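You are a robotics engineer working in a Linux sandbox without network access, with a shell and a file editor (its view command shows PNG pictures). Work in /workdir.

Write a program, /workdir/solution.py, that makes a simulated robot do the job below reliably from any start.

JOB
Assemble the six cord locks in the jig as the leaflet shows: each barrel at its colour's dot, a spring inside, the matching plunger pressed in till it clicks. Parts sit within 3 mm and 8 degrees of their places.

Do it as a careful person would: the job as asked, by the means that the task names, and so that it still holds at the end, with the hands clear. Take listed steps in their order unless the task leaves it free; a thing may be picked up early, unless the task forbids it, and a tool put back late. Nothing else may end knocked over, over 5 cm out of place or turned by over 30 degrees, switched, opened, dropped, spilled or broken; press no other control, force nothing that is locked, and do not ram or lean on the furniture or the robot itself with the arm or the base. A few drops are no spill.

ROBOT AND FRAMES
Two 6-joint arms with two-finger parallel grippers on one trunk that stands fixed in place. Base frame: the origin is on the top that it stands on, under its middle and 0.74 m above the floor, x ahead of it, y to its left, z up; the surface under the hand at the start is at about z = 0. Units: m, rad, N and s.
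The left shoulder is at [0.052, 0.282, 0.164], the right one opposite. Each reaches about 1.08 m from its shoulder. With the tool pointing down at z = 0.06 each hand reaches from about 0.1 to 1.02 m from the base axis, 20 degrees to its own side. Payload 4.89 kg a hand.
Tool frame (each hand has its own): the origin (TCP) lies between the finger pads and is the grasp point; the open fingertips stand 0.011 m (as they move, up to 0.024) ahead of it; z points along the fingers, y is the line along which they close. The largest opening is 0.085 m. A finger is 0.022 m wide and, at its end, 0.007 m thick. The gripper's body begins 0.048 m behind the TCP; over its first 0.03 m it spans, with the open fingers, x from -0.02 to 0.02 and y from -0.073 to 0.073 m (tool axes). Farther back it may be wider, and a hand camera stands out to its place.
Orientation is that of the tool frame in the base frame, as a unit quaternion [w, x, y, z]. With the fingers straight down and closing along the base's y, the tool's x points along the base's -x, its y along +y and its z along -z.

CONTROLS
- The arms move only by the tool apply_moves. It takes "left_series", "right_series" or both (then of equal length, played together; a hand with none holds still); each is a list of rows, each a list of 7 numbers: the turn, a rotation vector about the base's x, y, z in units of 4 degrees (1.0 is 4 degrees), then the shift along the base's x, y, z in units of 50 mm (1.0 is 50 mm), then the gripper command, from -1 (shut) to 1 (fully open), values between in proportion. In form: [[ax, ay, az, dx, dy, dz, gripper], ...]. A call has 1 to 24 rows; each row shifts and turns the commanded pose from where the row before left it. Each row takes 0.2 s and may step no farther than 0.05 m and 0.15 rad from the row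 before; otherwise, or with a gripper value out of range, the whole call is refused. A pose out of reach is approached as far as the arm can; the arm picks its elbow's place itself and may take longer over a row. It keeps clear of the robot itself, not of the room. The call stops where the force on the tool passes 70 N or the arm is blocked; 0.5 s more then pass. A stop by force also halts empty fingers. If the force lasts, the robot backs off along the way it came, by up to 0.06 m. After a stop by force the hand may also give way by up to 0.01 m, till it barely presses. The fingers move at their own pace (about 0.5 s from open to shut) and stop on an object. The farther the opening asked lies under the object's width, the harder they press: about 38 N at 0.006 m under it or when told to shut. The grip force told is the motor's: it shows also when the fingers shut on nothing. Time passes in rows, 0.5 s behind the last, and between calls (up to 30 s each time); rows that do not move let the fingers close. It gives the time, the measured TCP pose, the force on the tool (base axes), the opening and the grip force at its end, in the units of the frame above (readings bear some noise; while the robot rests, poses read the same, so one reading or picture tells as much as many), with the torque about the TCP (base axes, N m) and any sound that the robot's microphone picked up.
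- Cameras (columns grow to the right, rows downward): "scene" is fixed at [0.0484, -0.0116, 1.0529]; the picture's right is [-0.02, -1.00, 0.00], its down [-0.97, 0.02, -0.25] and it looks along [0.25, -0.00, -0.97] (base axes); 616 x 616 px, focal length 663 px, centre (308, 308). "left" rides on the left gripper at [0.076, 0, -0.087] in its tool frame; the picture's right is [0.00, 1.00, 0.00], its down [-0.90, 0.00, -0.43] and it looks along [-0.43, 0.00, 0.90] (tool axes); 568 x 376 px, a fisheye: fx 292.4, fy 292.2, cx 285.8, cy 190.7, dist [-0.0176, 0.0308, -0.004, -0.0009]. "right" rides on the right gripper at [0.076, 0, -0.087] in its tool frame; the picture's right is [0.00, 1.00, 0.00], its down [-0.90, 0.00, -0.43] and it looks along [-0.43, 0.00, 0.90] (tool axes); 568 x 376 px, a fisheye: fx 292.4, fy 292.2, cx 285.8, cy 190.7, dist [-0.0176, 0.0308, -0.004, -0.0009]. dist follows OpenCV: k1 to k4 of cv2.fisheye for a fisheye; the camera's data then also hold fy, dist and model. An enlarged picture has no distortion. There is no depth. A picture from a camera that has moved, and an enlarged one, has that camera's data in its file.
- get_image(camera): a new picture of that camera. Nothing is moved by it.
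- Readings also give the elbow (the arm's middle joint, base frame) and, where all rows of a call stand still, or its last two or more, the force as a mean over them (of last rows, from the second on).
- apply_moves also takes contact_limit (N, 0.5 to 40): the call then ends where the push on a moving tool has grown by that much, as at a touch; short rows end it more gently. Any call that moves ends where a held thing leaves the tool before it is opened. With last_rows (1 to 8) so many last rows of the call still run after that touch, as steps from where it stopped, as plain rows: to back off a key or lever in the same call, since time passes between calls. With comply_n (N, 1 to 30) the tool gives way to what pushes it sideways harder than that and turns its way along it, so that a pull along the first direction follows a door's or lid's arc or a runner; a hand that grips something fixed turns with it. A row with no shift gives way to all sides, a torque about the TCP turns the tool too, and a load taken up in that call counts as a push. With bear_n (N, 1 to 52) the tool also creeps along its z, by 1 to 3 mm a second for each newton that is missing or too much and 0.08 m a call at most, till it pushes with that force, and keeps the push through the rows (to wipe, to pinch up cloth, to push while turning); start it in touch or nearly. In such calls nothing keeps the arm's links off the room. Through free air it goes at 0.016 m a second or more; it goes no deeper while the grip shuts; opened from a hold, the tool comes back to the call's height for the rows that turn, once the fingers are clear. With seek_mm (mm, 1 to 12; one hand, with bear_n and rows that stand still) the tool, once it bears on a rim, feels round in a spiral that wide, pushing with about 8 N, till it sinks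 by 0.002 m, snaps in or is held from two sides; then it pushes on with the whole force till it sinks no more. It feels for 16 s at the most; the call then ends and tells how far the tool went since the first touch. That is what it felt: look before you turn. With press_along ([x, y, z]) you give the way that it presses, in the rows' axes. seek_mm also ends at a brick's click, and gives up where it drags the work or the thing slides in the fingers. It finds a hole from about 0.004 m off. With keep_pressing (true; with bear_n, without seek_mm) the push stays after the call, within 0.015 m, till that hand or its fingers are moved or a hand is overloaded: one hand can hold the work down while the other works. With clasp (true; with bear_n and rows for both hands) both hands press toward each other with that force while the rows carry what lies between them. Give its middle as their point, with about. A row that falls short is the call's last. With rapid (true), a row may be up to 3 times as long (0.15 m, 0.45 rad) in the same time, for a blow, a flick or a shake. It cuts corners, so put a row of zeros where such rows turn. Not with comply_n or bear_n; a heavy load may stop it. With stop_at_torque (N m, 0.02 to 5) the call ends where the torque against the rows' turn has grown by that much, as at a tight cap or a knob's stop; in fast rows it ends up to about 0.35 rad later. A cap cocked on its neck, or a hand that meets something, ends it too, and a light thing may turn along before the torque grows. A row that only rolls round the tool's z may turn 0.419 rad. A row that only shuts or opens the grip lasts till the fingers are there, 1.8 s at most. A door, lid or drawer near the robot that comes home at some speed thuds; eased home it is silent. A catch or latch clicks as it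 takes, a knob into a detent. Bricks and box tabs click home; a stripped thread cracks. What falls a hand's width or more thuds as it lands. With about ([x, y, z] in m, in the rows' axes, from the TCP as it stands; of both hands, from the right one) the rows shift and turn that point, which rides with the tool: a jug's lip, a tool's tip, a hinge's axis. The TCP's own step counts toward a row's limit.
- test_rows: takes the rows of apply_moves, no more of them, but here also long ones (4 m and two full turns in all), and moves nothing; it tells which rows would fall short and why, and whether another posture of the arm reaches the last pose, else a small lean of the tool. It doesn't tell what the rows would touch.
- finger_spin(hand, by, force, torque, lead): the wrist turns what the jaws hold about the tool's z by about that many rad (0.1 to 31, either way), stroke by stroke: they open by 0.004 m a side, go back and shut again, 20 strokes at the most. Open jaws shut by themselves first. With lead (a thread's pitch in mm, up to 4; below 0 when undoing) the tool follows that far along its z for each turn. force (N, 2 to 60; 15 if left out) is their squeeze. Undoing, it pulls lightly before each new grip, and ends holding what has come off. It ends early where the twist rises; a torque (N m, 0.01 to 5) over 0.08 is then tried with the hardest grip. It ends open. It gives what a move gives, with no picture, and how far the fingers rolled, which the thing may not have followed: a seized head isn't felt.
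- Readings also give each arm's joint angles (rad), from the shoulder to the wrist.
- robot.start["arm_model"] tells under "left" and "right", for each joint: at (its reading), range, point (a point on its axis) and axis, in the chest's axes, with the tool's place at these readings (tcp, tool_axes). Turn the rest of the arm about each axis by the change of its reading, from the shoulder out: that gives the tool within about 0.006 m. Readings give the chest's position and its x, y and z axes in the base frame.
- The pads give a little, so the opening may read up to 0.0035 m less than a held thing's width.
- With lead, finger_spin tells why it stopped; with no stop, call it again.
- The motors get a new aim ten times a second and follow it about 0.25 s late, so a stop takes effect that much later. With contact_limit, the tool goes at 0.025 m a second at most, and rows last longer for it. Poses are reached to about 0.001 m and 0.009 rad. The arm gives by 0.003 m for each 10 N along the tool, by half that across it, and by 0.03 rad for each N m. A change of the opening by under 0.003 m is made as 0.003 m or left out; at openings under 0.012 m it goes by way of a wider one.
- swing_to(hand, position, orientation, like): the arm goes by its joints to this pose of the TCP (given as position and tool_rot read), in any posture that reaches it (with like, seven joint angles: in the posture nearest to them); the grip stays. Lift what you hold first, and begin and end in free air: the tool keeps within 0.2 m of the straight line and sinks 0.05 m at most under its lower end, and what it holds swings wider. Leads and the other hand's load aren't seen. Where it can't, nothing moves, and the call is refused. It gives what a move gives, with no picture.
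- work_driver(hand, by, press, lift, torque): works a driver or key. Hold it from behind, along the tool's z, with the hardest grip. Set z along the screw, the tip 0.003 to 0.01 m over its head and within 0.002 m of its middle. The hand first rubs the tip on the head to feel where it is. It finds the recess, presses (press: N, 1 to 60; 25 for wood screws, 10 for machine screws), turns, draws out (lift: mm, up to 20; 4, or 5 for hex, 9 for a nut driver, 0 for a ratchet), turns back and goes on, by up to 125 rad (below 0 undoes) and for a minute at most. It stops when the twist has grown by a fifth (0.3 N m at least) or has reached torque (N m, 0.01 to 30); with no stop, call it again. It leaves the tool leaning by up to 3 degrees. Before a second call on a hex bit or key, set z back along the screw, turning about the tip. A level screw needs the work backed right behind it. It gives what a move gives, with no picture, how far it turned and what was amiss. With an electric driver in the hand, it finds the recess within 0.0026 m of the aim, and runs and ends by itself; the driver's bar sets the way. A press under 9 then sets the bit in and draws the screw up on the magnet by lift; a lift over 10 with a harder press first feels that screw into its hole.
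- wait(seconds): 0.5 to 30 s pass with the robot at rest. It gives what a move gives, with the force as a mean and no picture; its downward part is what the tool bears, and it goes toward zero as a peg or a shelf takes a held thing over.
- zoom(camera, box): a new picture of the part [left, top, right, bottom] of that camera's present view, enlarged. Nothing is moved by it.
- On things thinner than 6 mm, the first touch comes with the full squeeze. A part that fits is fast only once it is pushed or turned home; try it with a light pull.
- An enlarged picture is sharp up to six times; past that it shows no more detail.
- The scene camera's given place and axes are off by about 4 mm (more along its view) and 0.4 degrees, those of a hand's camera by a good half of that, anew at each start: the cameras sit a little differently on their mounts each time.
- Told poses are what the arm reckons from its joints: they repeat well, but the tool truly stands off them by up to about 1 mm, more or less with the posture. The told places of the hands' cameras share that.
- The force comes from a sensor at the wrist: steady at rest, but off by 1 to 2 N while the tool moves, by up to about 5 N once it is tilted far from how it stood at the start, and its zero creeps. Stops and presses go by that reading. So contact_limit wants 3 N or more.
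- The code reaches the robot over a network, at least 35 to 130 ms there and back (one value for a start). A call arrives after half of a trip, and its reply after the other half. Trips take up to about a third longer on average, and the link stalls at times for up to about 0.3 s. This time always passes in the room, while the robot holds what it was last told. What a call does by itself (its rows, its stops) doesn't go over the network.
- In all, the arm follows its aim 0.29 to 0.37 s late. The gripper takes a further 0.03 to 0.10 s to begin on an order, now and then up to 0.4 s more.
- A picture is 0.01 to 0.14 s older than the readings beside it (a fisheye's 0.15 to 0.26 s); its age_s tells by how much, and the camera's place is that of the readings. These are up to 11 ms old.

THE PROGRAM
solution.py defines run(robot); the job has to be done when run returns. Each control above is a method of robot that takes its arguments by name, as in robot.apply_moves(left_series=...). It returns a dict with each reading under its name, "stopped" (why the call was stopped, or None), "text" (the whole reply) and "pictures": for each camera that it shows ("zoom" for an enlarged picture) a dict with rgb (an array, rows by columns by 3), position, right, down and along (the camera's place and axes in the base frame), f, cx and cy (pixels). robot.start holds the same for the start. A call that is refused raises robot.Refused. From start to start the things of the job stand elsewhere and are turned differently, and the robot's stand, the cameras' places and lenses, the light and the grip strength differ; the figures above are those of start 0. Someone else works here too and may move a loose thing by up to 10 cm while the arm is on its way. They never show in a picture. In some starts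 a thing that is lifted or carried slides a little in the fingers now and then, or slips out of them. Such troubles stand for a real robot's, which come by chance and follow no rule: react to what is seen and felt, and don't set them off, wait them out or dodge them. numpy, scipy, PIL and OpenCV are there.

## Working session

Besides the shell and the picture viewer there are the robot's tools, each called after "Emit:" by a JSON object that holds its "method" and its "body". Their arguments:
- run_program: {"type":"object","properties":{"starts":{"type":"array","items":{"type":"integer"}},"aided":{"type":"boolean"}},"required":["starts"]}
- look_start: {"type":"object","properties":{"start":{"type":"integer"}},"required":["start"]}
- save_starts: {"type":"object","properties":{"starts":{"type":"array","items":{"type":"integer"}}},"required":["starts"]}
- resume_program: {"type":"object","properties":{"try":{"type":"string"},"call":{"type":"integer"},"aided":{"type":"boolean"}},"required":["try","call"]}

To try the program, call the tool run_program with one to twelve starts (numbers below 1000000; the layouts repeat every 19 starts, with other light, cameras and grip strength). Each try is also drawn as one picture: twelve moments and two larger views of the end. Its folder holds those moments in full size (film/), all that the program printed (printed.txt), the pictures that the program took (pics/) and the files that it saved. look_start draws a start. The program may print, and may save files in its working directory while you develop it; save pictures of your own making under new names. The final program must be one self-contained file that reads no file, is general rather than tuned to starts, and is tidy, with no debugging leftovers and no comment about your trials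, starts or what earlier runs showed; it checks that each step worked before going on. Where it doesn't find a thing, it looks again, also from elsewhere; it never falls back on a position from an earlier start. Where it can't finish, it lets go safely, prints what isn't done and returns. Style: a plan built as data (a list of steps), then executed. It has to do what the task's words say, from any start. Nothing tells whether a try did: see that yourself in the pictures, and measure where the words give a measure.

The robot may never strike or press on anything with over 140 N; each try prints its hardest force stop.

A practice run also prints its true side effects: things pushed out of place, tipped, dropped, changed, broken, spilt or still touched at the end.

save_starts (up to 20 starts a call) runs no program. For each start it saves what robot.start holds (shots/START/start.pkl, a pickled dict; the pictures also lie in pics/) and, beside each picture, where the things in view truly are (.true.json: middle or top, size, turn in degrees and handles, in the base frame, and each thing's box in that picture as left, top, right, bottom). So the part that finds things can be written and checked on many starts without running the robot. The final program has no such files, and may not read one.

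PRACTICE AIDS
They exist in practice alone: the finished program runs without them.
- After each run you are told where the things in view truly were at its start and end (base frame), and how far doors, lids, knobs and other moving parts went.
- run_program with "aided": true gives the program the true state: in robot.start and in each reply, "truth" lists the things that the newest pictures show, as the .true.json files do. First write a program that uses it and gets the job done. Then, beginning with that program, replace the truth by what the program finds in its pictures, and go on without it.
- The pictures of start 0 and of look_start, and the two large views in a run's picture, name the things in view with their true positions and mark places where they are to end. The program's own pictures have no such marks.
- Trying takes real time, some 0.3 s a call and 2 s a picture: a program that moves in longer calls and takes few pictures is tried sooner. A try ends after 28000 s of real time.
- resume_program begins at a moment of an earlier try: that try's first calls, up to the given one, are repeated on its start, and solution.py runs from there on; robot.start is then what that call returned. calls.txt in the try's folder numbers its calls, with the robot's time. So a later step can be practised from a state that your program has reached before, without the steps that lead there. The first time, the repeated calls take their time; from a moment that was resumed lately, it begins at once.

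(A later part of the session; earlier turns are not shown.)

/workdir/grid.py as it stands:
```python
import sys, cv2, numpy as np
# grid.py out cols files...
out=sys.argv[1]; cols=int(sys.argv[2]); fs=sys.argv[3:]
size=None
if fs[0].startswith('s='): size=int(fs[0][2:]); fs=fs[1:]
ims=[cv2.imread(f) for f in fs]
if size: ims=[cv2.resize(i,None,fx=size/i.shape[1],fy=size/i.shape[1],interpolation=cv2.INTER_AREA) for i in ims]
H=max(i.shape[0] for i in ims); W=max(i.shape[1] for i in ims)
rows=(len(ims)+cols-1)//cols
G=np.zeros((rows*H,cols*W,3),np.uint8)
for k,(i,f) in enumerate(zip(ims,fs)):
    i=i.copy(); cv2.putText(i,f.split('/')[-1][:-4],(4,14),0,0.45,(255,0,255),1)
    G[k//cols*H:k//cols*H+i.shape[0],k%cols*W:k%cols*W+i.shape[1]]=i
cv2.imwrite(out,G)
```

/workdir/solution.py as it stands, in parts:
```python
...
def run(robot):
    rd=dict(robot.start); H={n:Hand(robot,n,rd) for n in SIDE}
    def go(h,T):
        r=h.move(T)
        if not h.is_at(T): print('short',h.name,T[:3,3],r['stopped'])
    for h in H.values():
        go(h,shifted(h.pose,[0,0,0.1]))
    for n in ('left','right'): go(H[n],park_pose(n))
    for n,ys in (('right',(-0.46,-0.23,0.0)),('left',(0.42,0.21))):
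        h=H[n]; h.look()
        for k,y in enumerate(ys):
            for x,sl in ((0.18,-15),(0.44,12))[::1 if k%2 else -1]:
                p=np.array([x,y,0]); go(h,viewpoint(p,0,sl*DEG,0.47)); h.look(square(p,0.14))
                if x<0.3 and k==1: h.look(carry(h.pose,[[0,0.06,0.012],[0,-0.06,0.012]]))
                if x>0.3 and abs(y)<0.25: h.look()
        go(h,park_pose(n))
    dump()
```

Emit:
{"method": "run_program", "body": {"starts": [0,1,2], "aided": true}}

```text
start 0: the program ran to its end; ended at 42 s after 45 calls; force stops 0; side effects: none; picture: runs/008_start0/film.png
truly, at the start (base frame, m): red barrel middle [0.256, 0.249, 0.018], turned -50.0 degrees; red barrel middle [0.194, 0.263, 0.018], turned -72.0 degrees; small spring middle [0.127, 0.002, 0.008], turned 114.0 degrees; blue barrel middle [0.242, 0.187, 0.018], turned -55.0 degrees; small spring middle [0.127, -0.085, 0.008], turned 10.0 degrees; blue barrel middle [0.232, 0.287, 0.018], turned -38.0 degrees; small spring middle [0.129, -0.116, 0.008], turned 62.0 degrees; yellow barrel middle [0.218, 0.225, 0.018], turned -64.0 degrees; small spring middle [0.149, -0.192, 0.008], turned -96.0 degrees; yellow barrel middle [0.28, 0.211, 0.018], turned -47.0 degrees; small spring middle [0.252, -0.215, 0.008], turned -161.0 degrees; red plunger middle [0.234, -0.277, 0.007], turned 139.0 degrees; red plunger middle [0.527, -0.317, 0.007], turned 27.0 degrees; blue plunger middle [0.312, -0.275, 0.017], turned -90.0 degrees; blue plunger middle [0.357, -0.32, 0.017], turned -90.0 degrees; yellow plunger middle [0.243, -0.333, 0.007], turned 93.0 degrees
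truly, at the end (base frame, m): red barrel middle [0.256, 0.249, 0.018], turned -50.0 degrees; small spring middle [0.093, 0.031, 0.008], turned -34.0 degrees; red barrel middle [0.194, 0.263, 0.018], turned -72.0 degrees; small spring middle [0.127, 0.002, 0.008], turned 114.0 degrees; blue barrel middle [0.242, 0.187, 0.018], turned -55.0 degrees; small spring middle [0.127, -0.085, 0.008], turned 10.0 degrees; blue barrel middle [0.232, 0.287, 0.018], turned -38.0 degrees; small spring middle [0.129, -0.116, 0.008], turned 62.0 degrees; yellow barrel middle [0.218, 0.225, 0.018], turned -64.0 degrees; small spring middle [0.149, -0.192, 0.008], turned -96.0 degrees; yellow barrel middle [0.28, 0.211, 0.018], turned -47.0 degrees; small spring middle [0.252, -0.215, 0.008], turned -161.0 degrees; red plunger middle [0.234, -0.277, 0.007], turned 139.0 degrees; red plunger middle [0.527, -0.317, 0.007], turned 27.0 degrees; blue plunger middle [0.312, -0.275, 0.017], turned -90.0 degrees; blue plunger middle [0.357, -0.32, 0.017], turned -90.0 degrees

start 1: the program ran to its end; ended at 44 s after 45 calls; force stops 0; side effects: none; picture: runs/008_start1/film.png
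truly, at the start (base frame, m): red barrel middle [0.23, 0.21, 0.018], turned -103.0 degrees; small spring middle [0.233, 0.035, 0.008], turned 88.0 degrees; red barrel middle [0.204, 0.268, 0.018], turned -125.0 degrees; small spring middle [0.118, -0.009, 0.008], turned -45.0 degrees; blue barrel middle [0.172, 0.184, 0.018], turned -108.0 degrees; small spring middle [0.237, -0.031, 0.008], turned 109.0 degrees; blue barrel middle [0.246, 0.252, 0.018], turned -91.0 degrees; small spring middle [0.242, 0.067, 0.008], turned 47.0 degrees; yellow barrel middle [0.188, 0.226, 0.018], turned -117.0 degrees; yellow barrel middle [0.214, 0.168, 0.018], turned -100.0 degrees; small spring middle [0.148, -0.149, 0.008], turned 70.0 degrees; red plunger middle [0.181, -0.276, 0.017], turned -105.0 degrees; red plunger middle [0.319, -0.506, 0.007], turned 137.0 degrees; blue plunger middle [0.193, -0.233, 0.017], turned -105.0 degrees; blue plunger middle [0.36, -0.222, 0.007], turned -58.0 degrees; yellow plunger middle [0.17, -0.32, 0.017], turned -105.0 degrees
truly, at the end (base frame, m): red barrel middle [0.23, 0.21, 0.018], turned -103.0 degrees; small spring middle [0.233, 0.035, 0.008], turned 88.0 degrees; red barrel middle [0.204, 0.268, 0.018], turned -125.0 degrees; small spring middle [0.118, -0.009, 0.008], turned -45.0 degrees; blue barrel middle [0.172, 0.184, 0.018], turned -108.0 degrees; small spring middle [0.237, -0.031, 0.008], turned 109.0 degrees; blue barrel middle [0.246, 0.252, 0.018], turned -91.0 degrees; small spring middle [0.242, 0.067, 0.008], turned 47.0 degrees; yellow barrel middle [0.188, 0.226, 0.018], turned -117.0 degrees; small spring middle [0.094, -0.162, 0.008], turned -93.0 degrees; yellow barrel middle [0.214, 0.168, 0.018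], turned -100.0 degrees; small spring middle [0.148, -0.149, 0.008], turned 70.0 degrees; red plunger middle [0.181, -0.276, 0.017], turned -105.0 degrees; red plunger middle [0.319, -0.506, 0.007], turned 137.0 degrees; blue plunger middle [0.193, -0.233, 0.017], turned -105.0 degrees; blue plunger middle [0.36, -0.222, 0.007], turned -58.0 degrees

start 2: the program ran to its end; ended at 45 s after 45 calls; force stops 0; side effects: none; picture: runs/008_start2/film.png
truly, at the start (base frame, m): red barrel middle [0.258, 0.403, 0.018], turned -110.0 degrees; small spring middle [0.257, 0.276, 0.008], turned -112.0 degrees; red barrel middle [0.239, 0.463, 0.018], turned -132.0 degrees; small spring middle [0.363, 0.147, 0.008], turned 11.0 degrees; blue barrel middle [0.198, 0.384, 0.018], turned -115.0 degrees; blue barrel middle [0.279, 0.442, 0.018], turned -98.0 degrees; small spring middle [0.166, 0.043, 0.008], turned -46.0 degrees; yellow barrel middle [0.218, 0.423, 0.018], turned -124.0 degrees; small spring middle [0.134, -0.012, 0.008], turned -77.0 degrees; yellow barrel middle [0.237, 0.363, 0.018], turned -107.0 degrees; red plunger middle [0.195, -0.185, 0.017], turned -74.0 degrees; red plunger middle [0.406, -0.259, 0.007], turned -113.0 degrees; blue plunger middle [0.182, -0.142, 0.017], turned -74.0 degrees; blue plunger middle [0.344, -0.042, 0.007], turned -109.0 degrees; yellow plunger middle [0.208, -0.228, 0.017], turned -74.0 degrees; yellow plunger middle [0.194, -0.04, 0.007], turned 0.0 degrees
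truly, at the end (base frame, m): red barrel middle [0.258, 0.403, 0.018], turned -110.0 degrees; red barrel middle [0.239, 0.463, 0.018], turned -132.0 degrees; small spring middle [0.363, 0.147, 0.008], turned 11.0 degrees; blue barrel middle [0.198, 0.384, 0.018], turned -115.0 degrees; small spring middle [0.072, 0.084, 0.008], turned -113.0 degrees; blue barrel middle [0.279, 0.442, 0.018], turned -98.0 degrees; small spring middle [0.166, 0.043, 0.008], turned -46.0 degrees; yellow barrel middle [0.218, 0.423, 0.018], turned -124.0 degrees; small spring middle [0.134, -0.012, 0.008], turned -77.0 degrees; yellow barrel middle [0.237, 0.363, 0.018], turned -107.0 degrees; small spring middle [0.065, 0.036, 0.008], turned -159.0 degrees; red plunger middle [0.195, -0.185, 0.017], turned -74.0 degrees; red plunger middle [0.406, -0.259, 0.007], turned -113.0 degrees; blue plunger middle [0.182, -0.142, 0.017], turned -74.0 degrees; blue plunger middle [0.344, -0.042, 0.007], turned -109.0 degrees; yellow plunger middle [0.208, -0.228, 0.017], turned -74.0 degrees
```

```bash
cd /workdir; ls runs; cat runs/*start2/printed.txt; ls runs/*start2/pics | grep png | tr '\n' ' '; P=$(ls -d runs/*start2 | tail -1)/pics;  python3 grid.py v/a.png 5 s=300 $(ls $P/*.png | tail -n +4)
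```

```text
002_start1
003_start0
004_start14
005_start15
006_start15
007_start0
008_start0
008_start1
008_start2
000_left.png 000_right.png 000_scene.png 007_right.png 011_zoom.png 014_zoom.png 018_zoom.png 019_zoom.png 022_zoom.png 023_right.png 027_zoom.png 028_right.png 031_zoom.png 035_left.png 038_zoom.png 042_zoom.png 045_zoom.png 046_zoom.png 050_zoom.png 051_left.png 
```

View /workdir/v/a.png

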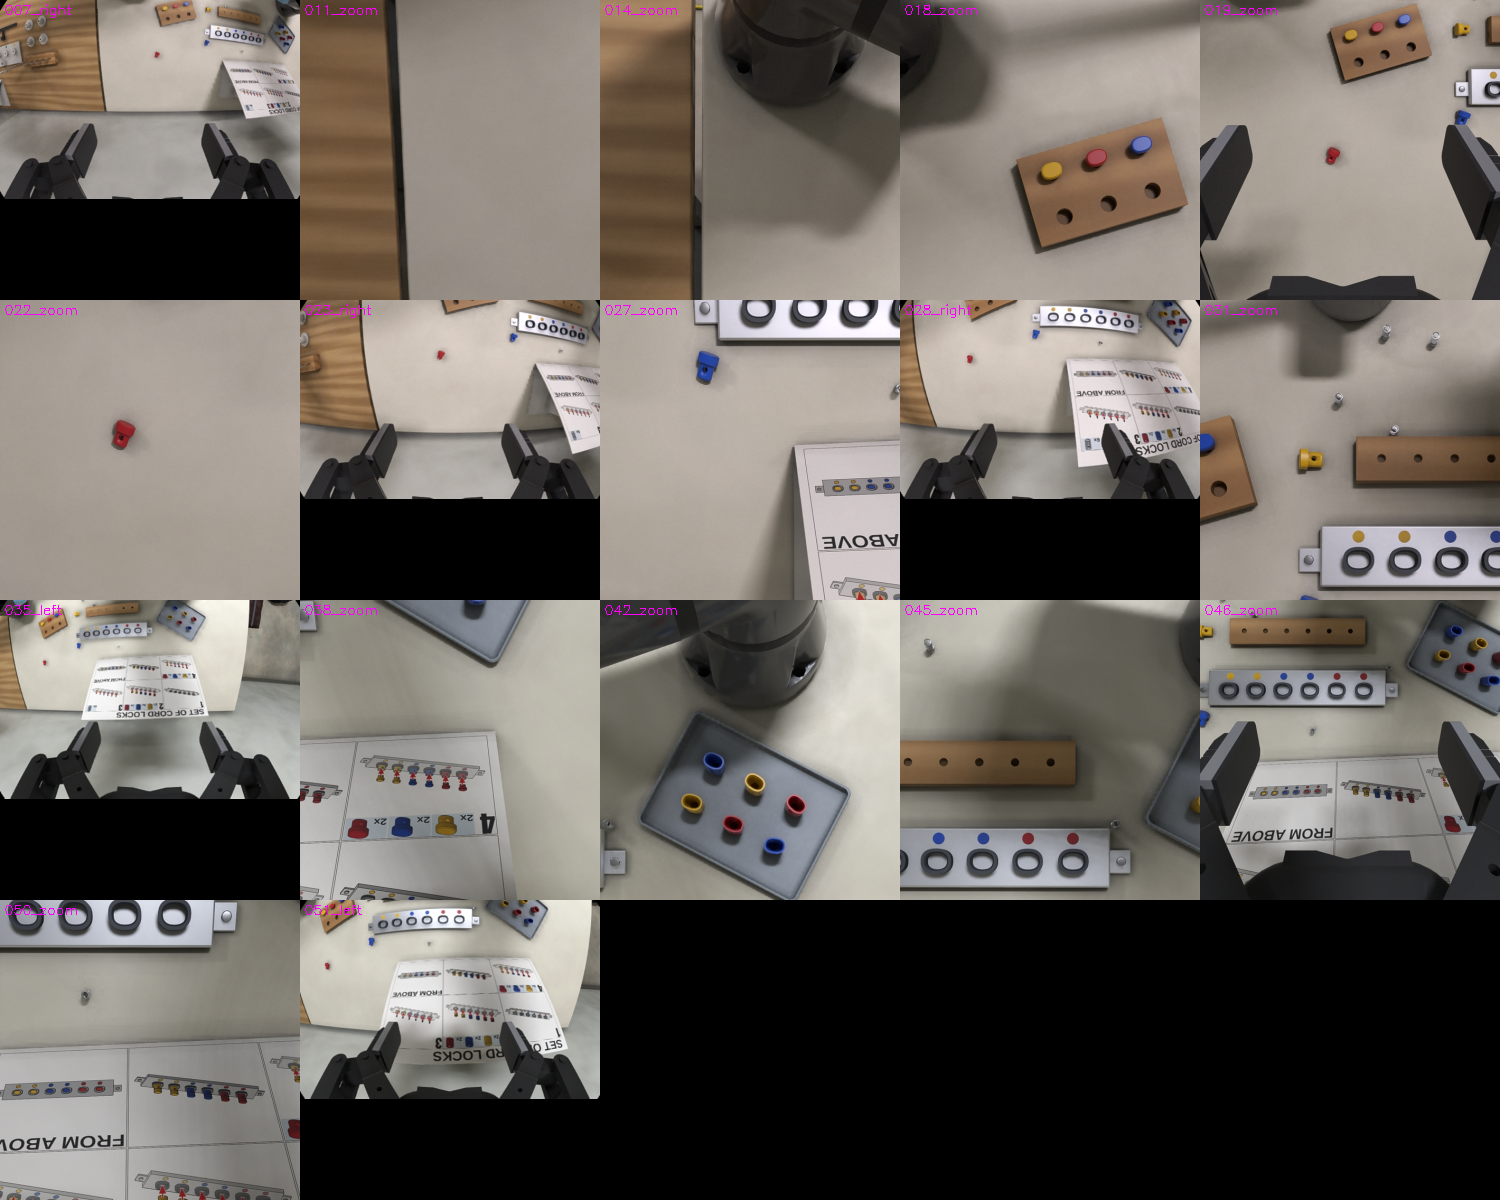

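```bash
cd /workdir; sed -i 's/h=H\[n\]; h.look()$/h=H[n]; h.look(); h.look(carry(h.pose,[[0,0.06,0.012],[0,-0.06,0.012]]))/; s/if x>0.3 and abs(y)<0.25: h.look()/pass/; s/((0.18,-15),(0.44,12))/((0.17,-15),(0.44,12))/' solution.py; cp solution.py survey_prog.py; tail -12 solution.py
```

```text
    for h in H.values():
        go(h,shifted(h.pose,[0,0,0.1]))
    for n in ('left','right'): go(H[n],park_pose(n))
    for n,ys in (('right',(-0.46,-0.23,0.0)),('left',(0.42,0.21))):
        h=H[n]; h.look(); h.look(carry(h.pose,[[0,0.06,0.012],[0,-0.06,0.012]]))
        for k,y in enumerate(ys):
            for x,sl in ((0.17,-15),(0.44,12))[::1 if k%2 else -1]:
                p=np.array([x,y,0]); go(h,viewpoint(p,0,sl*DEG,0.47)); h.look(square(p,0.14))
                if x<0.3 and k==1: h.look(carry(h.pose,[[0,0.06,0.012],[0,-0.06,0.012]]))
                pass
        go(h,park_pose(n))
    dump()
```

Emit:
{"method": "run_program", "body": {"starts": [22,23,24,25,26,27,28,29], "aided": true}}

```text
start 22: the program ran to its end; ended at 45 s after 44 calls; force stops 0; side effects: none; picture: runs/009_start22/film.png
truly, at the start (base frame, m): red barrel middle [0.451, 0.255, 0.018], turned -87.0 degrees; red barrel middle [0.41, 0.304, 0.018], turned -109.0 degrees; small spring middle [0.155, 0.044, 0.008], turned 84.0 degrees; blue barrel middle [0.402, 0.214, 0.018], turned -92.0 degrees; small spring middle [0.268, 0.011, 0.017], turned -91.0 degrees; blue barrel middle [0.455, 0.3, 0.018], turned -75.0 degrees; small spring middle [0.203, -0.128, 0.008], turned 152.0 degrees; yellow barrel middle [0.406, 0.259, 0.018], turned -101.0 degrees; small spring middle [0.176, -0.062, 0.008], turned -164.0 degrees; yellow barrel middle [0.447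, 0.21, 0.018], turned -84.0 degrees; small spring middle [0.145, -0.048, 0.008], turned -71.0 degrees; red plunger middle [0.155, -0.157, 0.007], turned -9.0 degrees; red plunger middle [0.357, -0.365, 0.017], turned -90.0 degrees; blue plunger middle [0.229, -0.184, 0.007], turned -38.0 degrees; blue plunger middle [0.396, -0.285, 0.007], turned 92.0 degrees; yellow plunger middle [0.312, -0.365, 0.017], turned -90.0 degrees
truly, at the end (base frame, m): red barrel middle [0.451, 0.255, 0.018], turned -87.0 degrees; red barrel middle [0.41, 0.304, 0.018], turned -109.0 degrees; blue barrel middle [0.402, 0.214, 0.018], turned -92.0 degrees; blue barrel middle [0.455, 0.3, 0.018], turned -75.0 degrees; yellow barrel middle [0.406, 0.259, 0.018], turned -101.0 degrees; yellow barrel middle [0.447, 0.21, 0.018], turned -84.0 degrees; red plunger middle [0.155, -0.157, 0.007], turned -9.0 degrees; red plunger middle [0.357, -0.365, 0.017], turned -90.0 degrees; blue plunger middle [0.229, -0.184, 0.007], turned -38.0 degrees; blue plunger middle [0.396, -0.285, 0.007], turned 92.0 degrees; yellow plunger middle [0.312, -0.365, 0.017], turned -90.0 degrees; yellow plunger middle [0.401, -0.177, 0.007], turned -9.0 degrees

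start 23: the program ran to its end; ended at 47 s after 44 calls; force stops 0; side effects: none; picture: runs/009_start23/film.png
truly, at the start (base frame, m): red barrel middle [0.318, 0.35, 0.018], turned -70.0 degrees; small spring middle [0.178, 0.148, 0.008], turned 68.0 degrees; red barrel middle [0.264, 0.385, 0.018], turned -92.0 degrees; small spring middle [0.193, 0.066, 0.008], turned -178.0 degrees; blue barrel middle [0.283, 0.297, 0.018], turned -75.0 degrees; small spring middle [0.153, 0.073, 0.008], turned -117.0 degrees; blue barrel middle [0.308, 0.394, 0.018], turned -58.0 degrees; small spring middle [0.169, -0.008, 0.008], turned 81.0 degrees; yellow barrel middle [0.273, 0.341, 0.018], turned -84.0 degrees; small spring middle [0.297, 0.03, 0.008], turned 2.0 degrees; yellow barrel middle [0.327, 0.306, 0.018], turned -67.0 degrees; small spring middle [0.197, -0.001, 0.008], turned 176.0 degrees; red plunger middle [0.213, -0.11, 0.007], turned -105.0 degrees; red plunger middle [0.393, -0.297, 0.007], turned -46.0 degrees; blue plunger middle [0.312, -0.175, 0.017], turned -90.0 degrees; blue plunger middle [0.357, -0.22, 0.017], turned -90.0 degrees
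truly, at the end (base frame, m): red barrel middle [0.318, 0.35, 0.018], turned -70.0 degrees; red barrel middle [0.264, 0.385, 0.018], turned -92.0 degrees; blue barrel middle [0.283, 0.297, 0.018], turned -75.0 degrees; blue barrel middle [0.308, 0.394, 0.018], turned -58.0 degrees; yellow barrel middle [0.273, 0.341, 0.018], turned -84.0 degrees; yellow barrel middle [0.327, 0.306, 0.018], turned -67.0 degrees; red plunger middle [0.213, -0.11, 0.007], turned -105.0 degrees; red plunger middle [0.393, -0.297, 0.007], turned -46.0 degrees; blue plunger middle [0.312, -0.175, 0.017], turned -90.0 degrees; blue plunger middle [0.357, -0.22, 0.017], turned -90.0 degrees; yellow plunger middle [0.184, -0.281, 0.007], turned -150.0 degrees; yellow plunger middle [0.412, -0.096, 0.007], turned -60.0 degrees

start 24: the program ran to its end; ended at 43 s after 44 calls; force stops 0; side effects: none; picture: runs/009_start24/film.png
truly, at the start (base frame, m): red barrel middle [0.327, 0.355, 0.018], turned -65.0 degrees; small spring middle [0.1, 0.123, 0.008], turned 100.0 degrees; red barrel middle [0.271, 0.385, 0.018], turned -87.0 degrees; small spring middle [0.164, 0.168, 0.008], turned 105.0 degrees; blue barrel middle [0.297, 0.299, 0.018], turned -70.0 degrees; small spring middle [0.121, 0.155, 0.008], turned 11.0 degrees; blue barrel middle [0.314, 0.398, 0.018], turned -53.0 degrees; small spring middle [0.108, 0.018, 0.008], turned 140.0 degrees; yellow barrel middle [0.284, 0.342, 0.018], turned -79.0 degrees; small spring middle [0.135, -0.114, 0.008], turned 73.0 degrees; yellow barrel middle [0.34, 0.312, 0.018], turned -62.0 degrees; small spring middle [0.087, -0.065, 0.008], turned -63.0 degrees; red plunger middle [0.18, -0.159, 0.007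], turned -164.0 degrees; red plunger middle [0.308, -0.315, 0.017], turned -90.0 degrees; blue plunger middle [0.403, -0.041, 0.007], turned -121.0 degrees; blue plunger middle [0.378, -0.193, 0.007], turned -171.0 degrees
truly, at the end (base frame, m): red barrel middle [0.327, 0.355, 0.018], turned -65.0 degrees; red barrel middle [0.271, 0.385, 0.018], turned -87.0 degrees; blue barrel middle [0.297, 0.299, 0.018], turned -70.0 degrees; blue barrel middle [0.314, 0.398, 0.018], turned -53.0 degrees; yellow barrel middle [0.284, 0.342, 0.018], turned -79.0 degrees; small spring middle [0.135, -0.114, 0.008], turned 73.0 degrees; yellow barrel middle [0.34, 0.312, 0.018], turned -62.0 degrees; small spring middle [0.087, -0.065, 0.008], turned -63.0 degrees; red plunger middle [0.18, -0.159, 0.007], turned -164.0 degrees; red plunger middle [0.308, -0.315, 0.017], turned -90.0 degrees; blue plunger middle [0.403, -0.041, 0.007], turned -121.0 degrees; blue plunger middle [0.378, -0.193, 0.007], turned -171.0 degrees; yellow plunger middle [0.263, -0.315, 0.017], turned -90.0 degrees; yellow plunger middle [0.339, -0.111, 0.007], turned 41.0 degrees

start 25: the program ran to its end; ended at 44 s after 44 calls; force stops 0; side effects: none; picture: runs/009_start25/film.png
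truly, at the start (base frame, m): red barrel middle [0.331, 0.316, 0.018], turned -88.0 degrees; red barrel middle [0.291, 0.366, 0.018], turned -110.0 degrees; small spring middle [0.189, 0.169, 0.008], turned -7.0 degrees; blue barrel middle [0.282, 0.277, 0.018], turned -93.0 degrees; small spring middle [0.142, 0.027, 0.008], turned -97.0 degrees; blue barrel middle [0.336, 0.361, 0.018], turned -76.0 degrees; small spring middle [0.132, -0.059, 0.008], turned 30.0 degrees; yellow barrel middle [0.286, 0.321, 0.018], turned -102.0 degrees; small spring middle [0.104, -0.033, 0.008], turned -137.0 degrees; yellow barrel middle [0.326, 0.272, 0.018], turned -85.0 degrees; small spring middle [0.093, -0.082, 0.008], turned 2.0 degrees; red plunger middle [0.094, -0.198, 0.007], turned 111.0 degrees; red plunger middle [0.448, -0.335, 0.007], turned -72.0 degrees; blue plunger middle [0.221, -0.17, 0.007], turned 152.0 degrees; blue plunger middle [0.307, -0.27, 0.017], turned -90.0 degrees; yellow plunger middle [0.164, -0.215, 0.007], turned -3.0 degrees
truly, at the end (base frame, m): red barrel middle [0.331, 0.316, 0.018], turned -88.0 degrees; red barrel middle [0.291, 0.366, 0.018], turned -110.0 degrees; blue barrel middle [0.282, 0.277, 0.018], turned -93.0 degrees; blue barrel middle [0.336, 0.361, 0.018], turned -76.0 degrees; yellow barrel middle [0.286, 0.321, 0.018], turned -102.0 degrees; yellow barrel middle [0.326, 0.272, 0.018], turned -85.0 degrees; red plunger middle [0.094, -0.198, 0.007], turned 111.0 degrees; red plunger middle [0.448, -0.335, 0.007], turned -72.0 degrees; blue plunger middle [0.221, -0.17, 0.007], turned 152.0 degrees; blue plunger middle [0.307, -0.27, 0.017], turned -90.0 degrees; yellow plunger middle [0.164, -0.215, 0.007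], turned -3.0 degrees; yellow plunger middle [0.32, -0.161, 0.007], turned 37.0 degrees

start 26: the program ran to its end; ended at 43 s after 44 calls; force stops 0; side effects: none; picture: runs/009_start26/film.png
truly, at the start (base frame, m): red barrel middle [0.267, 0.328, 0.018], turned -110.0 degrees; small spring middle [0.17, 0.039, 0.008], turned 63.0 degrees; red barrel middle [0.248, 0.389, 0.018], turned -132.0 degrees; small spring middle [0.169, 0.125, 0.008], turned -56.0 degrees; blue barrel middle [0.206, 0.31, 0.018], turned -115.0 degrees; blue barrel middle [0.288, 0.368, 0.018], turned -98.0 degrees; small spring middle [0.221, 0.039, 0.017], turned -90.0 degrees; yellow barrel middle [0.227, 0.349, 0.018], turned -124.0 degrees; yellow barrel middle [0.246, 0.289, 0.018], turned -107.0 degrees; small spring middle [0.168, -0.015, 0.008], turned -1.0 degrees; red plunger middle [0.262, -0.27, 0.017], turned -90.0 degrees; red plunger middle [0.205, -0.2, 0.007], turned 5.0 degrees; blue plunger middle [0.378, -0.118, 0.007], turned 138.0 degrees; blue plunger middle [0.378, -0.29, 0.007], turned 146.0 degrees; yellow plunger middle [0.157, -0.302, 0.007], turned 13.0 degrees; yellow plunger middle [0.354, -0.162, 0.007], turned 107.0 degrees
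truly, at the end (base frame, m): red barrel middle [0.267, 0.328, 0.018], turned -110.0 degrees; red barrel middle [0.248, 0.389, 0.018], turned -132.0 degrees; blue barrel middle [0.206, 0.31, 0.018], turned -115.0 degrees; blue barrel middle [0.288, 0.368, 0.018], turned -98.0 degrees; yellow barrel middle [0.227, 0.349, 0.018], turned -124.0 degrees; yellow barrel middle [0.246, 0.289, 0.018], turned -107.0 degrees; red plunger middle [0.262, -0.27, 0.017], turned -90.0 degrees; red plunger middle [0.205, -0.2, 0.007], turned 5.0 degrees; blue plunger middle [0.378, -0.118, 0.007], turned 138.0 degrees; blue plunger middle [0.378, -0.29, 0.007], turned 146.0 degrees; yellow plunger middle [0.157, -0.302, 0.007], turned 13.0 degrees; yellow plunger middle [0.354, -0.162, 0.007], turned 107.0 degrees

start 27: the program ran to its end; ended at 44 s after 44 calls; force stops 0; side effects: none; picture: runs/009_start27/film.png
truly, at the start (base frame, m): red barrel middle [0.259, 0.365, 0.018], turned -67.0 degrees; small spring middle [0.282, 0.228, 0.008], turned 127.0 degrees; red barrel middle [0.204, 0.397, 0.018], turned -89.0 degrees; small spring middle [0.207, 0.217, 0.008], turned -28.0 degrees; blue barrel middle [0.227, 0.31, 0.018], turned -72.0 degrees; blue barrel middle [0.248, 0.408, 0.018], turned -55.0 degrees; yellow barrel middle [0.215, 0.353, 0.018], turned -81.0 degrees; small spring middle [0.287, -0.068, 0.008], turned 158.0 degrees; yellow barrel middle [0.27, 0.321, 0.018], turned -64.0 degrees; small spring middle [0.256, -0.064, 0.008], turned 168.0 degrees; red plunger middle [0.312, -0.22, 0.017], turned -90.0 degrees; red plunger middle [0.484, -0.287, 0.007], turned -172.0 degrees; blue plunger middle [0.413, -0.231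, 0.007], turned -44.0 degrees; yellow plunger middle [0.368, -0.365, 0.007], turned 162.0 degrees; yellow plunger middle [0.435, -0.173, 0.007], turned -99.0 degrees; leaflet middle [0.582, 0.102, 0.133], turned -101.0 degrees
truly, at the end (base frame, m): red barrel middle [0.259, 0.365, 0.018], turned -67.0 degrees; red barrel middle [0.204, 0.397, 0.018], turned -89.0 degrees; small spring middle [0.207, 0.217, 0.008], turned -28.0 degrees; blue barrel middle [0.227, 0.31, 0.018], turned -72.0 degrees; small spring middle [0.188, 0.143, 0.008], turned -85.0 degrees; blue barrel middle [0.248, 0.408, 0.018], turned -55.0 degrees; yellow barrel middle [0.215, 0.353, 0.018], turned -81.0 degrees; yellow barrel middle [0.27, 0.321, 0.018], turned -64.0 degrees; red plunger middle [0.312, -0.22, 0.017], turned -90.0 degrees; red plunger middle [0.484, -0.287, 0.007], turned -172.0 degrees; blue plunger middle [0.174, -0.069, 0.007], turned 167.0 degrees; blue plunger middle [0.413, -0.231, 0.007], turned -44.0 degrees; yellow plunger middle [0.368, -0.365, 0.007], turned 162.0 degrees; yellow plunger middle [0.435, -0.173, 0.007], turned -99.0 degrees

start 28: the program ran to its end; ended at 47 s after 44 calls; force stops 0; side effects: none; picture: runs/009_start28/film.png
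truly, at the start (base frame, m): red barrel middle [0.276, 0.386, 0.018], turned -69.0 degrees; red barrel middle [0.222, 0.42, 0.018], turned -91.0 degrees; blue barrel middle [0.242, 0.332, 0.018], turned -74.0 degrees; blue barrel middle [0.266, 0.43, 0.018], turned -57.0 degrees; small spring middle [0.188, 0.063, 0.008], turned -149.0 degrees; yellow barrel middle [0.232, 0.376, 0.018], turned -83.0 degrees; yellow barrel middle [0.286, 0.343, 0.018], turned -66.0 degrees; red plunger middle [0.15, -0.218, 0.017], turned -90.0 degrees; red plunger middle [0.392, -0.132, 0.007], turned 46.0 degrees; blue plunger middle [0.167, -0.129, 0.007], turned 82.0 degrees; blue plunger middle [0.264, -0.206, 0.007], turned 145.0 degrees; yellow plunger middle [0.15, -0.263, 0.017], turned -90.0 degrees; yellow plunger middle [0.331, -0.038, 0.007], turned 141.0 degrees; leaflet middle [0.468, 0.165, 0.133], turned -92.0 degrees
truly, at the end (base frame, m): red barrel middle [0.276, 0.386, 0.018], turned -69.0 degrees; red barrel middle [0.222, 0.42, 0.018], turned -91.0 degrees; blue barrel middle [0.242, 0.332, 0.018], turned -74.0 degrees; blue barrel middle [0.266, 0.43, 0.018], turned -57.0 degrees; yellow barrel middle [0.232, 0.376, 0.018], turned -83.0 degrees; yellow barrel middle [0.286, 0.343, 0.018], turned -66.0 degrees; red plunger middle [0.15, -0.218, 0.017], turned -90.0 degrees; red plunger middle [0.392, -0.132, 0.007], turned 46.0 degrees; blue plunger middle [0.167, -0.129, 0.007], turned 82.0 degrees; blue plunger middle [0.264, -0.206, 0.007], turned 145.0 degrees; yellow plunger middle [0.15, -0.263, 0.017], turned -90.0 degrees; yellow plunger middle [0.331, -0.038, 0.007], turned 141.0 degrees

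start 29: the program ran to its end; ended at 43 s after 44 calls; force stops 0; side effects: none; picture: runs/009_start29/film.png
truly, at the start (base frame, m): red barrel middle [0.278, 0.257, 0.018], turned -83.0 degrees; small spring middle [0.214, 0.136, 0.008], turned 92.0 degrees; red barrel middle [0.235, 0.303, 0.018], turned -105.0 degrees; blue barrel middle [0.232, 0.213, 0.018], turned -88.0 degrees; small spring middle [0.254, -0.179, 0.008], turned 108.0 degrees; blue barrel middle [0.279, 0.302, 0.018], turned -71.0 degrees; yellow barrel middle [0.233, 0.258, 0.018], turned -97.0 degrees; small spring middle [0.233, -0.234, 0.008], turned 64.0 degrees; yellow barrel middle [0.277, 0.212, 0.018], turned -80.0 degrees; red plunger middle [0.217, -0.374, 0.017], turned -85.0 degrees; red plunger middle [0.265, -0.415, 0.017], turned -85.0 degrees; blue plunger middle [0.367, -0.175, 0.007], turned -14.0 degrees; blue plunger middle [0.262, -0.37, 0.017], turned -85.0 degrees; yellow plunger middle [0.22, -0.419, 0.017], turned -85.0 degrees; yellow plunger middle [0.384, -0.349, 0.007], turned 73.0 degrees; leaflet middle [0.517, -0.083, 0.133], turned -87.0 degrees
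truly, at the end (base frame, m): red barrel middle [0.278, 0.257, 0.018], turned -83.0 degrees; red barrel middle [0.235, 0.303, 0.018], turned -105.0 degrees; blue barrel middle [0.232, 0.213, 0.018], turned -88.0 degrees; blue barrel middle [0.279, 0.302, 0.018], turned -71.0 degrees; yellow barrel middle [0.233, 0.258, 0.018], turned -97.0 degrees; yellow barrel middle [0.277, 0.212, 0.018], turned -80.0 degrees; red plunger middle [0.217, -0.374, 0.017], turned -85.0 degrees; red plunger middle [0.265, -0.415, 0.017], turned -85.0 degrees; blue plunger middle [0.367, -0.175, 0.007], turned -14.0 degrees; blue plunger middle [0.262, -0.37, 0.017], turned -85.0 degrees; yellow plunger middle [0.22, -0.419, 0.017], turned -85.0 degrees; yellow plunger middle [0.384, -0.349, 0.007], turned 73.0 degrees
```

Emit:
{"method": "run_program", "body": {"starts": [30,31,32,33,34,35,36,37], "aided": true}}

```text
start 30: the program ran to its end; ended at 42 s after 44 calls; force stops 0; side effects: none; picture: runs/010_start30/film.png
truly, at the start (base frame, m): red barrel middle [0.251, 0.304, 0.018], turned -94.0 degrees; small spring middle [0.245, 0.06, 0.008], turned 66.0 degrees; red barrel middle [0.216, 0.357, 0.018], turned -116.0 degrees; small spring middle [0.233, 0.007, 0.008], turned 78.0 degrees; blue barrel middle [0.198, 0.269, 0.018], turned -99.0 degrees; small spring middle [0.067, 0.029, 0.008], turned 10.0 degrees; blue barrel middle [0.26, 0.348, 0.018], turned -82.0 degrees; small spring middle [0.142, 0.009, 0.008], turned -172.0 degrees; yellow barrel middle [0.207, 0.313, 0.018], turned -108.0 degrees; small spring middle [0.228, -0.15, 0.008], turned 53.0 degrees; yellow barrel middle [0.242, 0.26, 0.018], turned -91.0 degrees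; small spring middle [0.128, -0.038, 0.008], turned -65.0 degrees; red plunger middle [0.173, -0.261, 0.017], turned -90.0 degrees; red plunger middle [0.247, -0.382, 0.007], turned 28.0 degrees; blue plunger middle [0.286, -0.268, 0.007], turned -88.0 degrees; blue plunger middle [0.218, -0.261, 0.017], turned -90.0 degrees
truly, at the end (base frame, m): red barrel middle [0.251, 0.304, 0.018], turned -94.0 degrees; red barrel middle [0.216, 0.357, 0.018], turned -116.0 degrees; blue barrel middle [0.198, 0.269, 0.018], turned -99.0 degrees; blue barrel middle [0.26, 0.348, 0.018], turned -82.0 degrees; yellow barrel middle [0.207, 0.313, 0.018], turned -108.0 degrees; yellow barrel middle [0.242, 0.26, 0.018], turned -91.0 degrees; red plunger middle [0.173, -0.261, 0.017], turned -90.0 degrees; red plunger middle [0.247, -0.382, 0.007], turned 28.0 degrees; blue plunger middle [0.286, -0.268, 0.007], turned -88.0 degrees; blue plunger middle [0.218, -0.261, 0.017], turned -90.0 degrees; yellow plunger middle [0.173, -0.306, 0.017], turned -90.0 degrees; yellow plunger middle [0.339, -0.212, 0.007], turned -44.0 degrees

start 31: the program ran to its end; ended at 45 s after 44 calls; force stops 0; side effects: none; picture: runs/010_start31/film.png
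truly, at the start (base frame, m): red barrel middle [0.268, 0.324, 0.018], turned -83.0 degrees; small spring middle [0.177, 0.158, 0.008], turned 32.0 degrees; red barrel middle [0.223, 0.369, 0.018], turned -105.0 degrees; small spring middle [0.183, 0.089, 0.008], turned 138.0 degrees; blue barrel middle [0.222, 0.28, 0.018], turned -88.0 degrees; blue barrel middle [0.268, 0.369, 0.018], turned -71.0 degrees; small spring middle [0.188, -0.009, 0.008], turned 12.0 degrees; yellow barrel middle [0.223, 0.325, 0.018], turned -97.0 degrees; yellow barrel middle [0.267, 0.279, 0.018], turned -80.0 degrees; small spring middle [0.278, -0.022, 0.008], turned 164.0 degrees; red plunger middle [0.117, -0.243, 0.017], turned -119.0 degrees; red plunger middle [0.325, -0.398, 0.007], turned 164.0 degrees; blue plunger middle [0.311, -0.063, 0.007], turned 112.0 degrees; blue plunger middle [0.25, -0.321, 0.007], turned -151.0 degrees; yellow plunger middle [0.095, -0.283, 0.017], turned -119.0 degrees; yellow plunger middle [0.342, -0.109, 0.007], turned -60.0 degrees
truly, at the end (base frame, m): red barrel middle [0.268, 0.324, 0.018], turned -83.0 degrees; red barrel middle [0.223, 0.369, 0.018], turned -105.0 degrees; blue barrel middle [0.222, 0.28, 0.018], turned -88.0 degrees; blue barrel middle [0.268, 0.369, 0.018], turned -71.0 degrees; yellow barrel middle [0.223, 0.325, 0.018], turned -97.0 degrees; yellow barrel middle [0.267, 0.279, 0.018], turned -80.0 degrees; red plunger middle [0.117, -0.243, 0.017], turned -119.0 degrees; red plunger middle [0.325, -0.398, 0.007], turned 164.0 degrees; blue plunger middle [0.311, -0.063, 0.007], turned 112.0 degrees; blue plunger middle [0.25, -0.321, 0.007], turned -151.0 degrees; yellow plunger middle [0.095, -0.283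, 0.017], turned -119.0 degrees; yellow plunger middle [0.342, -0.109, 0.007], turned -60.0 degrees

start 32: the program ran to its end; ended at 45 s after 44 calls; force stops 0; side effects: none; picture: runs/010_start32/film.png
truly, at the start (base frame, m): red barrel middle [0.273, 0.236, 0.018], turned -112.0 degrees; small spring middle [0.224, 0.114, 0.008], turned 53.0 degrees; red barrel middle [0.257, 0.297, 0.018], turned -134.0 degrees; small spring middle [0.415, 0.069, 0.008], turned -161.0 degrees; blue barrel middle [0.212, 0.22, 0.018], turned -117.0 degrees; small spring middle [0.205, -0.017, 0.008], turned 109.0 degrees; blue barrel middle [0.296, 0.274, 0.018], turned -100.0 degrees; small spring middle [0.166, -0.164, 0.008], turned 57.0 degrees; yellow barrel middle [0.234, 0.258, 0.018], turned -126.0 degrees; small spring middle [0.179, -0.104, 0.008], turned 108.0 degrees; yellow barrel middle [0.251, 0.197, 0.018], turned -109.0 degrees; small spring middle [0.287, -0.198, 0.008], turned -149.0 degrees; red plunger middle [0.217, -0.356, 0.017], turned -80.0 degrees; red plunger middle [0.525, -0.386, 0.007], turned 66.0 degrees; blue plunger middle [0.269, -0.24, 0.007], turned -151.0 degrees; blue plunger middle [0.336, -0.35, 0.007], turned 139.0 degrees
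truly, at the end (base frame, m): red barrel middle [0.273, 0.236, 0.018], turned -112.0 degrees; small spring middle [0.224, 0.114, 0.008], turned 53.0 degrees; red barrel middle [0.257, 0.297, 0.018], turned -134.0 degrees; small spring middle [0.415, 0.069, 0.008], turned -161.0 degrees; blue barrel middle [0.212, 0.22, 0.018], turned -117.0 degrees; blue barrel middle [0.296, 0.274, 0.018], turned -100.0 degrees; yellow barrel middle [0.234, 0.258, 0.018], turned -126.0 degrees; yellow barrel middle [0.251, 0.197, 0.018], turned -109.0 degrees; red plunger middle [0.217, -0.356, 0.017], turned -80.0 degrees; red plunger middle [0.525, -0.386, 0.007], turned 66.0 degrees; blue plunger middle [0.269, -0.24, 0.007], turned -151.0 degrees; blue plunger middle [0.336, -0.35, 0.007], turned 139.0 degrees; yellow plunger middle [0.406, -0.303, 0.007], turned 168.0 degrees; yellow plunger middle [0.342, -0.234, 0.007], turned 1.0 degrees

start 33: the program ran to its end; ended at 46 s after 44 calls; force stops 0; side effects: none; picture: runs/010_start33/film.png
truly, at the start (base frame, m): red barrel middle [0.25, 0.383, 0.018], turned -106.0 degrees; small spring middle [0.212, 0.179, 0.017], turned -89.0 degrees; red barrel middle [0.228, 0.443, 0.018], turned -128.0 degrees; small spring middle [0.114, 0.213, 0.008], turned 38.0 degrees; blue barrel middle [0.191, 0.361, 0.018], turned -111.0 degrees; small spring middle [0.148, -0.016, 0.008], turned -90.0 degrees; blue barrel middle [0.269, 0.424, 0.018], turned -94.0 degrees; small spring middle [0.119, 0.055, 0.008], turned 112.0 degrees; yellow barrel middle [0.209, 0.402, 0.018], turned -120.0 degrees; small spring middle [0.167, 0.062, 0.008], turned -49.0 degrees; yellow barrel middle [0.231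, 0.342, 0.018], turned -103.0 degrees; small spring middle [0.109, -0.012, 0.008], turned 70.0 degrees; red plunger middle [0.108, -0.125, 0.007], turned 129.0 degrees; red plunger middle [0.307, -0.265, 0.017], turned -90.0 degrees; blue plunger middle [0.239, -0.073, 0.007], turned 131.0 degrees; blue plunger middle [0.394, -0.069, 0.007], turned 145.0 degrees
truly, at the end (base frame, m): red barrel middle [0.25, 0.383, 0.018], turned -106.0 degrees; small spring middle [0.212, 0.179, 0.017], turned -89.0 degrees; red barrel middle [0.228, 0.443, 0.018], turned -128.0 degrees; blue barrel middle [0.191, 0.361, 0.018], turned -111.0 degrees; small spring middle [0.148, -0.016, 0.008], turned -90.0 degrees; blue barrel middle [0.269, 0.424, 0.018], turned -94.0 degrees; yellow barrel middle [0.209, 0.402, 0.018], turned -120.0 degrees; small spring middle [0.167, 0.062, 0.008], turned -49.0 degrees; yellow barrel middle [0.231, 0.342, 0.018], turned -103.0 degrees; small spring middle [0.109, -0.012, 0.008], turned 70.0 degrees; red plunger middle [0.108, -0.125, 0.007], turned 129.0 degrees; red plunger middle [0.307, -0.265, 0.017], turned -90.0 degrees; blue plunger middle [0.239, -0.073, 0.007], turned 131.0 degrees; blue plunger middle [0.394, -0.069, 0.007], turned 145.0 degrees; yellow plunger middle [0.143, -0.161, 0.007], turned 14.0 degrees; yellow plunger middle [0.4, 0.011, 0.007], turned -14.0 degrees

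start 34: the program ran to its end; ended at 44 s after 44 calls; force stops 0; side effects: none; picture: runs/010_start34/film.png
truly, at the start (base frame, m): red barrel middle [0.396, 0.375, 0.018], turned -87.0 degrees; small spring middle [0.156, 0.174, 0.008], turned 178.0 degrees; red barrel middle [0.355, 0.424, 0.018], turned -109.0 degrees; small spring middle [0.136, 0.009, 0.008], turned -89.0 degrees; blue barrel middle [0.348, 0.334, 0.018], turned -92.0 degrees; small spring middle [0.294, 0.135, 0.008], turned -37.0 degrees; blue barrel middle [0.4, 0.42, 0.018], turned -75.0 degrees; small spring middle [0.14, 0.071, 0.008], turned 54.0 degrees; yellow barrel middle [0.351, 0.379, 0.018], turned -101.0 degrees; small spring middle [0.18, -0.061, 0.008], turned -161.0 degrees; yellow barrel middle [0.393, 0.33, 0.018], turned -84.0 degrees; red plunger middle [0.259, -0.23, 0.017], turned -98.0 degrees; red plunger middle [0.518, -0.207, 0.007], turned -112.0 degrees; blue plunger middle [0.322, -0.092, 0.008], turned 76.0 degrees; blue plunger middle [0.454, -0.214, 0.007], turned 164.0 degrees; yellow plunger middle [0.253, -0.275, 0.017], turned -98.0 degrees
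truly, at the end (base frame, m): red barrel middle [0.396, 0.375, 0.018], turned -87.0 degrees; red barrel middle [0.355, 0.424, 0.018], turned -109.0 degrees; blue barrel middle [0.348, 0.334, 0.018], turned -92.0 degrees; small spring middle [0.294, 0.135, 0.008], turned -37.0 degrees; blue barrel middle [0.4, 0.42, 0.018], turned -75.0 degrees; yellow barrel middle [0.351, 0.379, 0.018], turned -101.0 degrees; yellow barrel middle [0.393, 0.33, 0.018], turned -84.0 degrees; red plunger middle [0.259, -0.23, 0.017], turned -98.0 degrees; red plunger middle [0.518, -0.207, 0.007], turned -112.0 degrees; blue plunger middle [0.322, -0.092, 0.008], turned 76.0 degrees; blue plunger middle [0.454, -0.214, 0.007], turned 164.0 degrees; yellow plunger middle [0.253, -0.275, 0.017], turned -98.0 degrees; yellow plunger middle [0.403, -0.047, 0.007], turned 120.0 degrees

start 35: the program ran to its end; ended at 43 s after 44 calls; force stops 0; side effects: none; picture: runs/010_start35/film.png
truly, at the start (base frame, m): red barrel middle [0.339, 0.281, 0.018], turned -53.0 degrees; red barrel middle [0.278, 0.299, 0.018], turned -75.0 degrees; small spring middle [0.176, 0.108, 0.008], turned -155.0 degrees; blue barrel middle [0.321, 0.22, 0.018], turned -58.0 degrees; small spring middle [0.393, -0.036, 0.008], turned 105.0 degrees; blue barrel middle [0.317, 0.32, 0.018], turned -41.0 degrees; small spring middle [0.272, -0.178, 0.008], turned -28.0 degrees; yellow barrel middle [0.299, 0.259, 0.018], turned -67.0 degrees; small spring middle [0.224, -0.199, 0.008], turned 44.0 degrees; yellow barrel middle [0.36, 0.241, 0.018], turned -50.0 degrees; small spring middle [0.204, -0.141, 0.008], turned -106.0 degrees; red plunger middle [0.249, -0.386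, 0.007], turned -53.0 degrees; red plunger middle [0.402, -0.438, 0.007], turned 23.0 degrees; blue plunger middle [0.306, -0.262, 0.017], turned -113.0 degrees; blue plunger middle [0.492, -0.347, 0.007], turned -36.0 degrees; yellow plunger middle [0.367, -0.458, 0.007], turned -97.0 degrees
truly, at the end (base frame, m): red barrel middle [0.339, 0.281, 0.018], turned -53.0 degrees; red barrel middle [0.278, 0.299, 0.018], turned -75.0 degrees; blue barrel middle [0.321, 0.22, 0.018], turned -58.0 degrees; small spring middle [0.393, -0.036, 0.008], turned 105.0 degrees; blue barrel middle [0.317, 0.32, 0.018], turned -41.0 degrees; small spring middle [0.272, -0.178, 0.008], turned -28.0 degrees; yellow barrel middle [0.299, 0.259, 0.018], turned -67.0 degrees; small spring middle [0.224, -0.199, 0.008], turned 44.0 degrees; yellow barrel middle [0.36, 0.241, 0.018], turned -50.0 degrees; red plunger middle [0.249, -0.386, 0.007], turned -53.0 degrees; red plunger middle [0.402, -0.438, 0.007], turned 23.0 degrees; blue plunger middle [0.306, -0.262, 0.017], turned -113.0 degrees; blue plunger middle [0.492, -0.347, 0.007], turned -36.0 degrees; yellow plunger middle [0.367, -0.458, 0.007], turned -97.0 degrees; yellow plunger middle [0.441, -0.247, 0.007], turned 10.0 degrees

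start 36: the program ran to its end; ended at 42 s after 44 calls; force stops 0; side effects: none; picture: runs/010_start36/film.png
truly, at the start (base frame, m): red barrel middle [0.267, 0.322, 0.018], turned -82.0 degrees; small spring middle [0.101, 0.177, 0.008], turned 6.0 degrees; red barrel middle [0.222, 0.367, 0.018], turned -104.0 degrees; small spring middle [0.129, 0.159, 0.008], turned -42.0 degrees; blue barrel middle [0.222, 0.277, 0.018], turned -87.0 degrees; small spring middle [0.088, 0.028, 0.008], turned -59.0 degrees; blue barrel middle [0.267, 0.367, 0.018], turned -70.0 degrees; small spring middle [0.201, 0.186, 0.008], turned 102.0 degrees; yellow barrel middle [0.222, 0.322, 0.018], turned -96.0 degrees; small spring middle [0.331, 0.032, 0.008], turned 39.0 degrees; yellow barrel middle [0.267, 0.277, 0.018], turned -79.0 degrees; small spring middle [0.109, -0.016, 0.008], turned -162.0 degrees; red plunger middle [0.202, -0.321, 0.017], turned -63.0 degrees; red plunger middle [0.262, -0.341, 0.017], turned -63.0 degrees; blue plunger middle [0.183, -0.126, 0.007], turned 76.0 degrees; blue plunger middle [0.242, -0.301, 0.017], turned -63.0 degrees
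truly, at the end (base frame, m): red barrel middle [0.267, 0.322, 0.018], turned -82.0 degrees; red barrel middle [0.222, 0.367, 0.018], turned -104.0 degrees; blue barrel middle [0.222, 0.277, 0.018], turned -87.0 degrees; blue barrel middle [0.267, 0.367, 0.018], turned -70.0 degrees; yellow barrel middle [0.222, 0.322, 0.018], turned -96.0 degrees; yellow barrel middle [0.267, 0.277, 0.018], turned -79.0 degrees; red plunger middle [0.202, -0.321, 0.017], turned -63.0 degrees; red plunger middle [0.262, -0.341, 0.017], turned -63.0 degrees; blue plunger middle [0.183, -0.126, 0.007], turned 76.0 degrees; blue plunger middle [0.242, -0.301, 0.017], turned -63.0 degrees; yellow plunger middle [0.222, -0.361, 0.017], turned -63.0 degrees; yellow plunger middle [0.394, -0.167, 0.007], turned 161.0 degrees

start 37: the program ran to its end; ended at 42 s after 44 calls; force stops 0; side effects: none; picture: runs/010_start37/film.png
truly, at the start (base frame, m): red barrel middle [0.281, 0.386, 0.018], turned -117.0 degrees; small spring middle [0.192, 0.14, 0.008], turned 113.0 degrees; red barrel middle [0.27, 0.449, 0.018], turned -139.0 degrees; small spring middle [0.227, 0.169, 0.008], turned 161.0 degrees; blue barrel middle [0.219, 0.375, 0.018], turned -122.0 degrees; small spring middle [0.167, 0.043, 0.008], turned -64.0 degrees; blue barrel middle [0.307, 0.423, 0.018], turned -105.0 degrees; small spring middle [0.18, 0.096, 0.008], turned -140.0 degrees; yellow barrel middle [0.244, 0.412, 0.018], turned -131.0 degrees; small spring middle [0.262, -0.028, 0.017], turned -87.0 degrees; yellow barrel middle [0.256, 0.349, 0.018], turned -114.0 degrees; small spring middle [0.206, -0.068, 0.008], turned -160.0 degrees; red plunger middle [0.312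, -0.22, 0.017], turned -90.0 degrees; red plunger middle [0.457, -0.249, 0.007], turned 100.0 degrees; blue plunger middle [0.225, -0.148, 0.007], turned -132.0 degrees; blue plunger middle [0.398, -0.152, 0.007], turned -179.0 degrees
truly, at the end (base frame, m): red barrel middle [0.281, 0.386, 0.018], turned -117.0 degrees; small spring middle [0.192, 0.14, 0.008], turned 113.0 degrees; red barrel middle [0.27, 0.449, 0.018], turned -139.0 degrees; small spring middle [0.227, 0.169, 0.008], turned 161.0 degrees; blue barrel middle [0.219, 0.375, 0.018], turned -122.0 degrees; blue barrel middle [0.307, 0.423, 0.018], turned -105.0 degrees; yellow barrel middle [0.244, 0.412, 0.018], turned -131.0 degrees; small spring middle [0.262, -0.028, 0.017], turned -87.0 degrees; yellow barrel middle [0.256, 0.349, 0.018], turned -114.0 degrees; small spring middle [0.206, -0.068, 0.008], turned -160.0 degrees; red plunger middle [0.312, -0.22, 0.017], turned -90.0 degrees; red plunger middle [0.457, -0.249, 0.007], turned 100.0 degrees; blue plunger middle [0.225, -0.148, 0.007], turned -132.0 degrees; blue plunger middle [0.398, -0.152, 0.007], turned -179.0 degrees; yellow plunger middle [0.366, -0.359, 0.007], turned 147.0 degrees; yellow plunger middle [0.334, -0.123, 0.007], turned 118.0 degrees
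```

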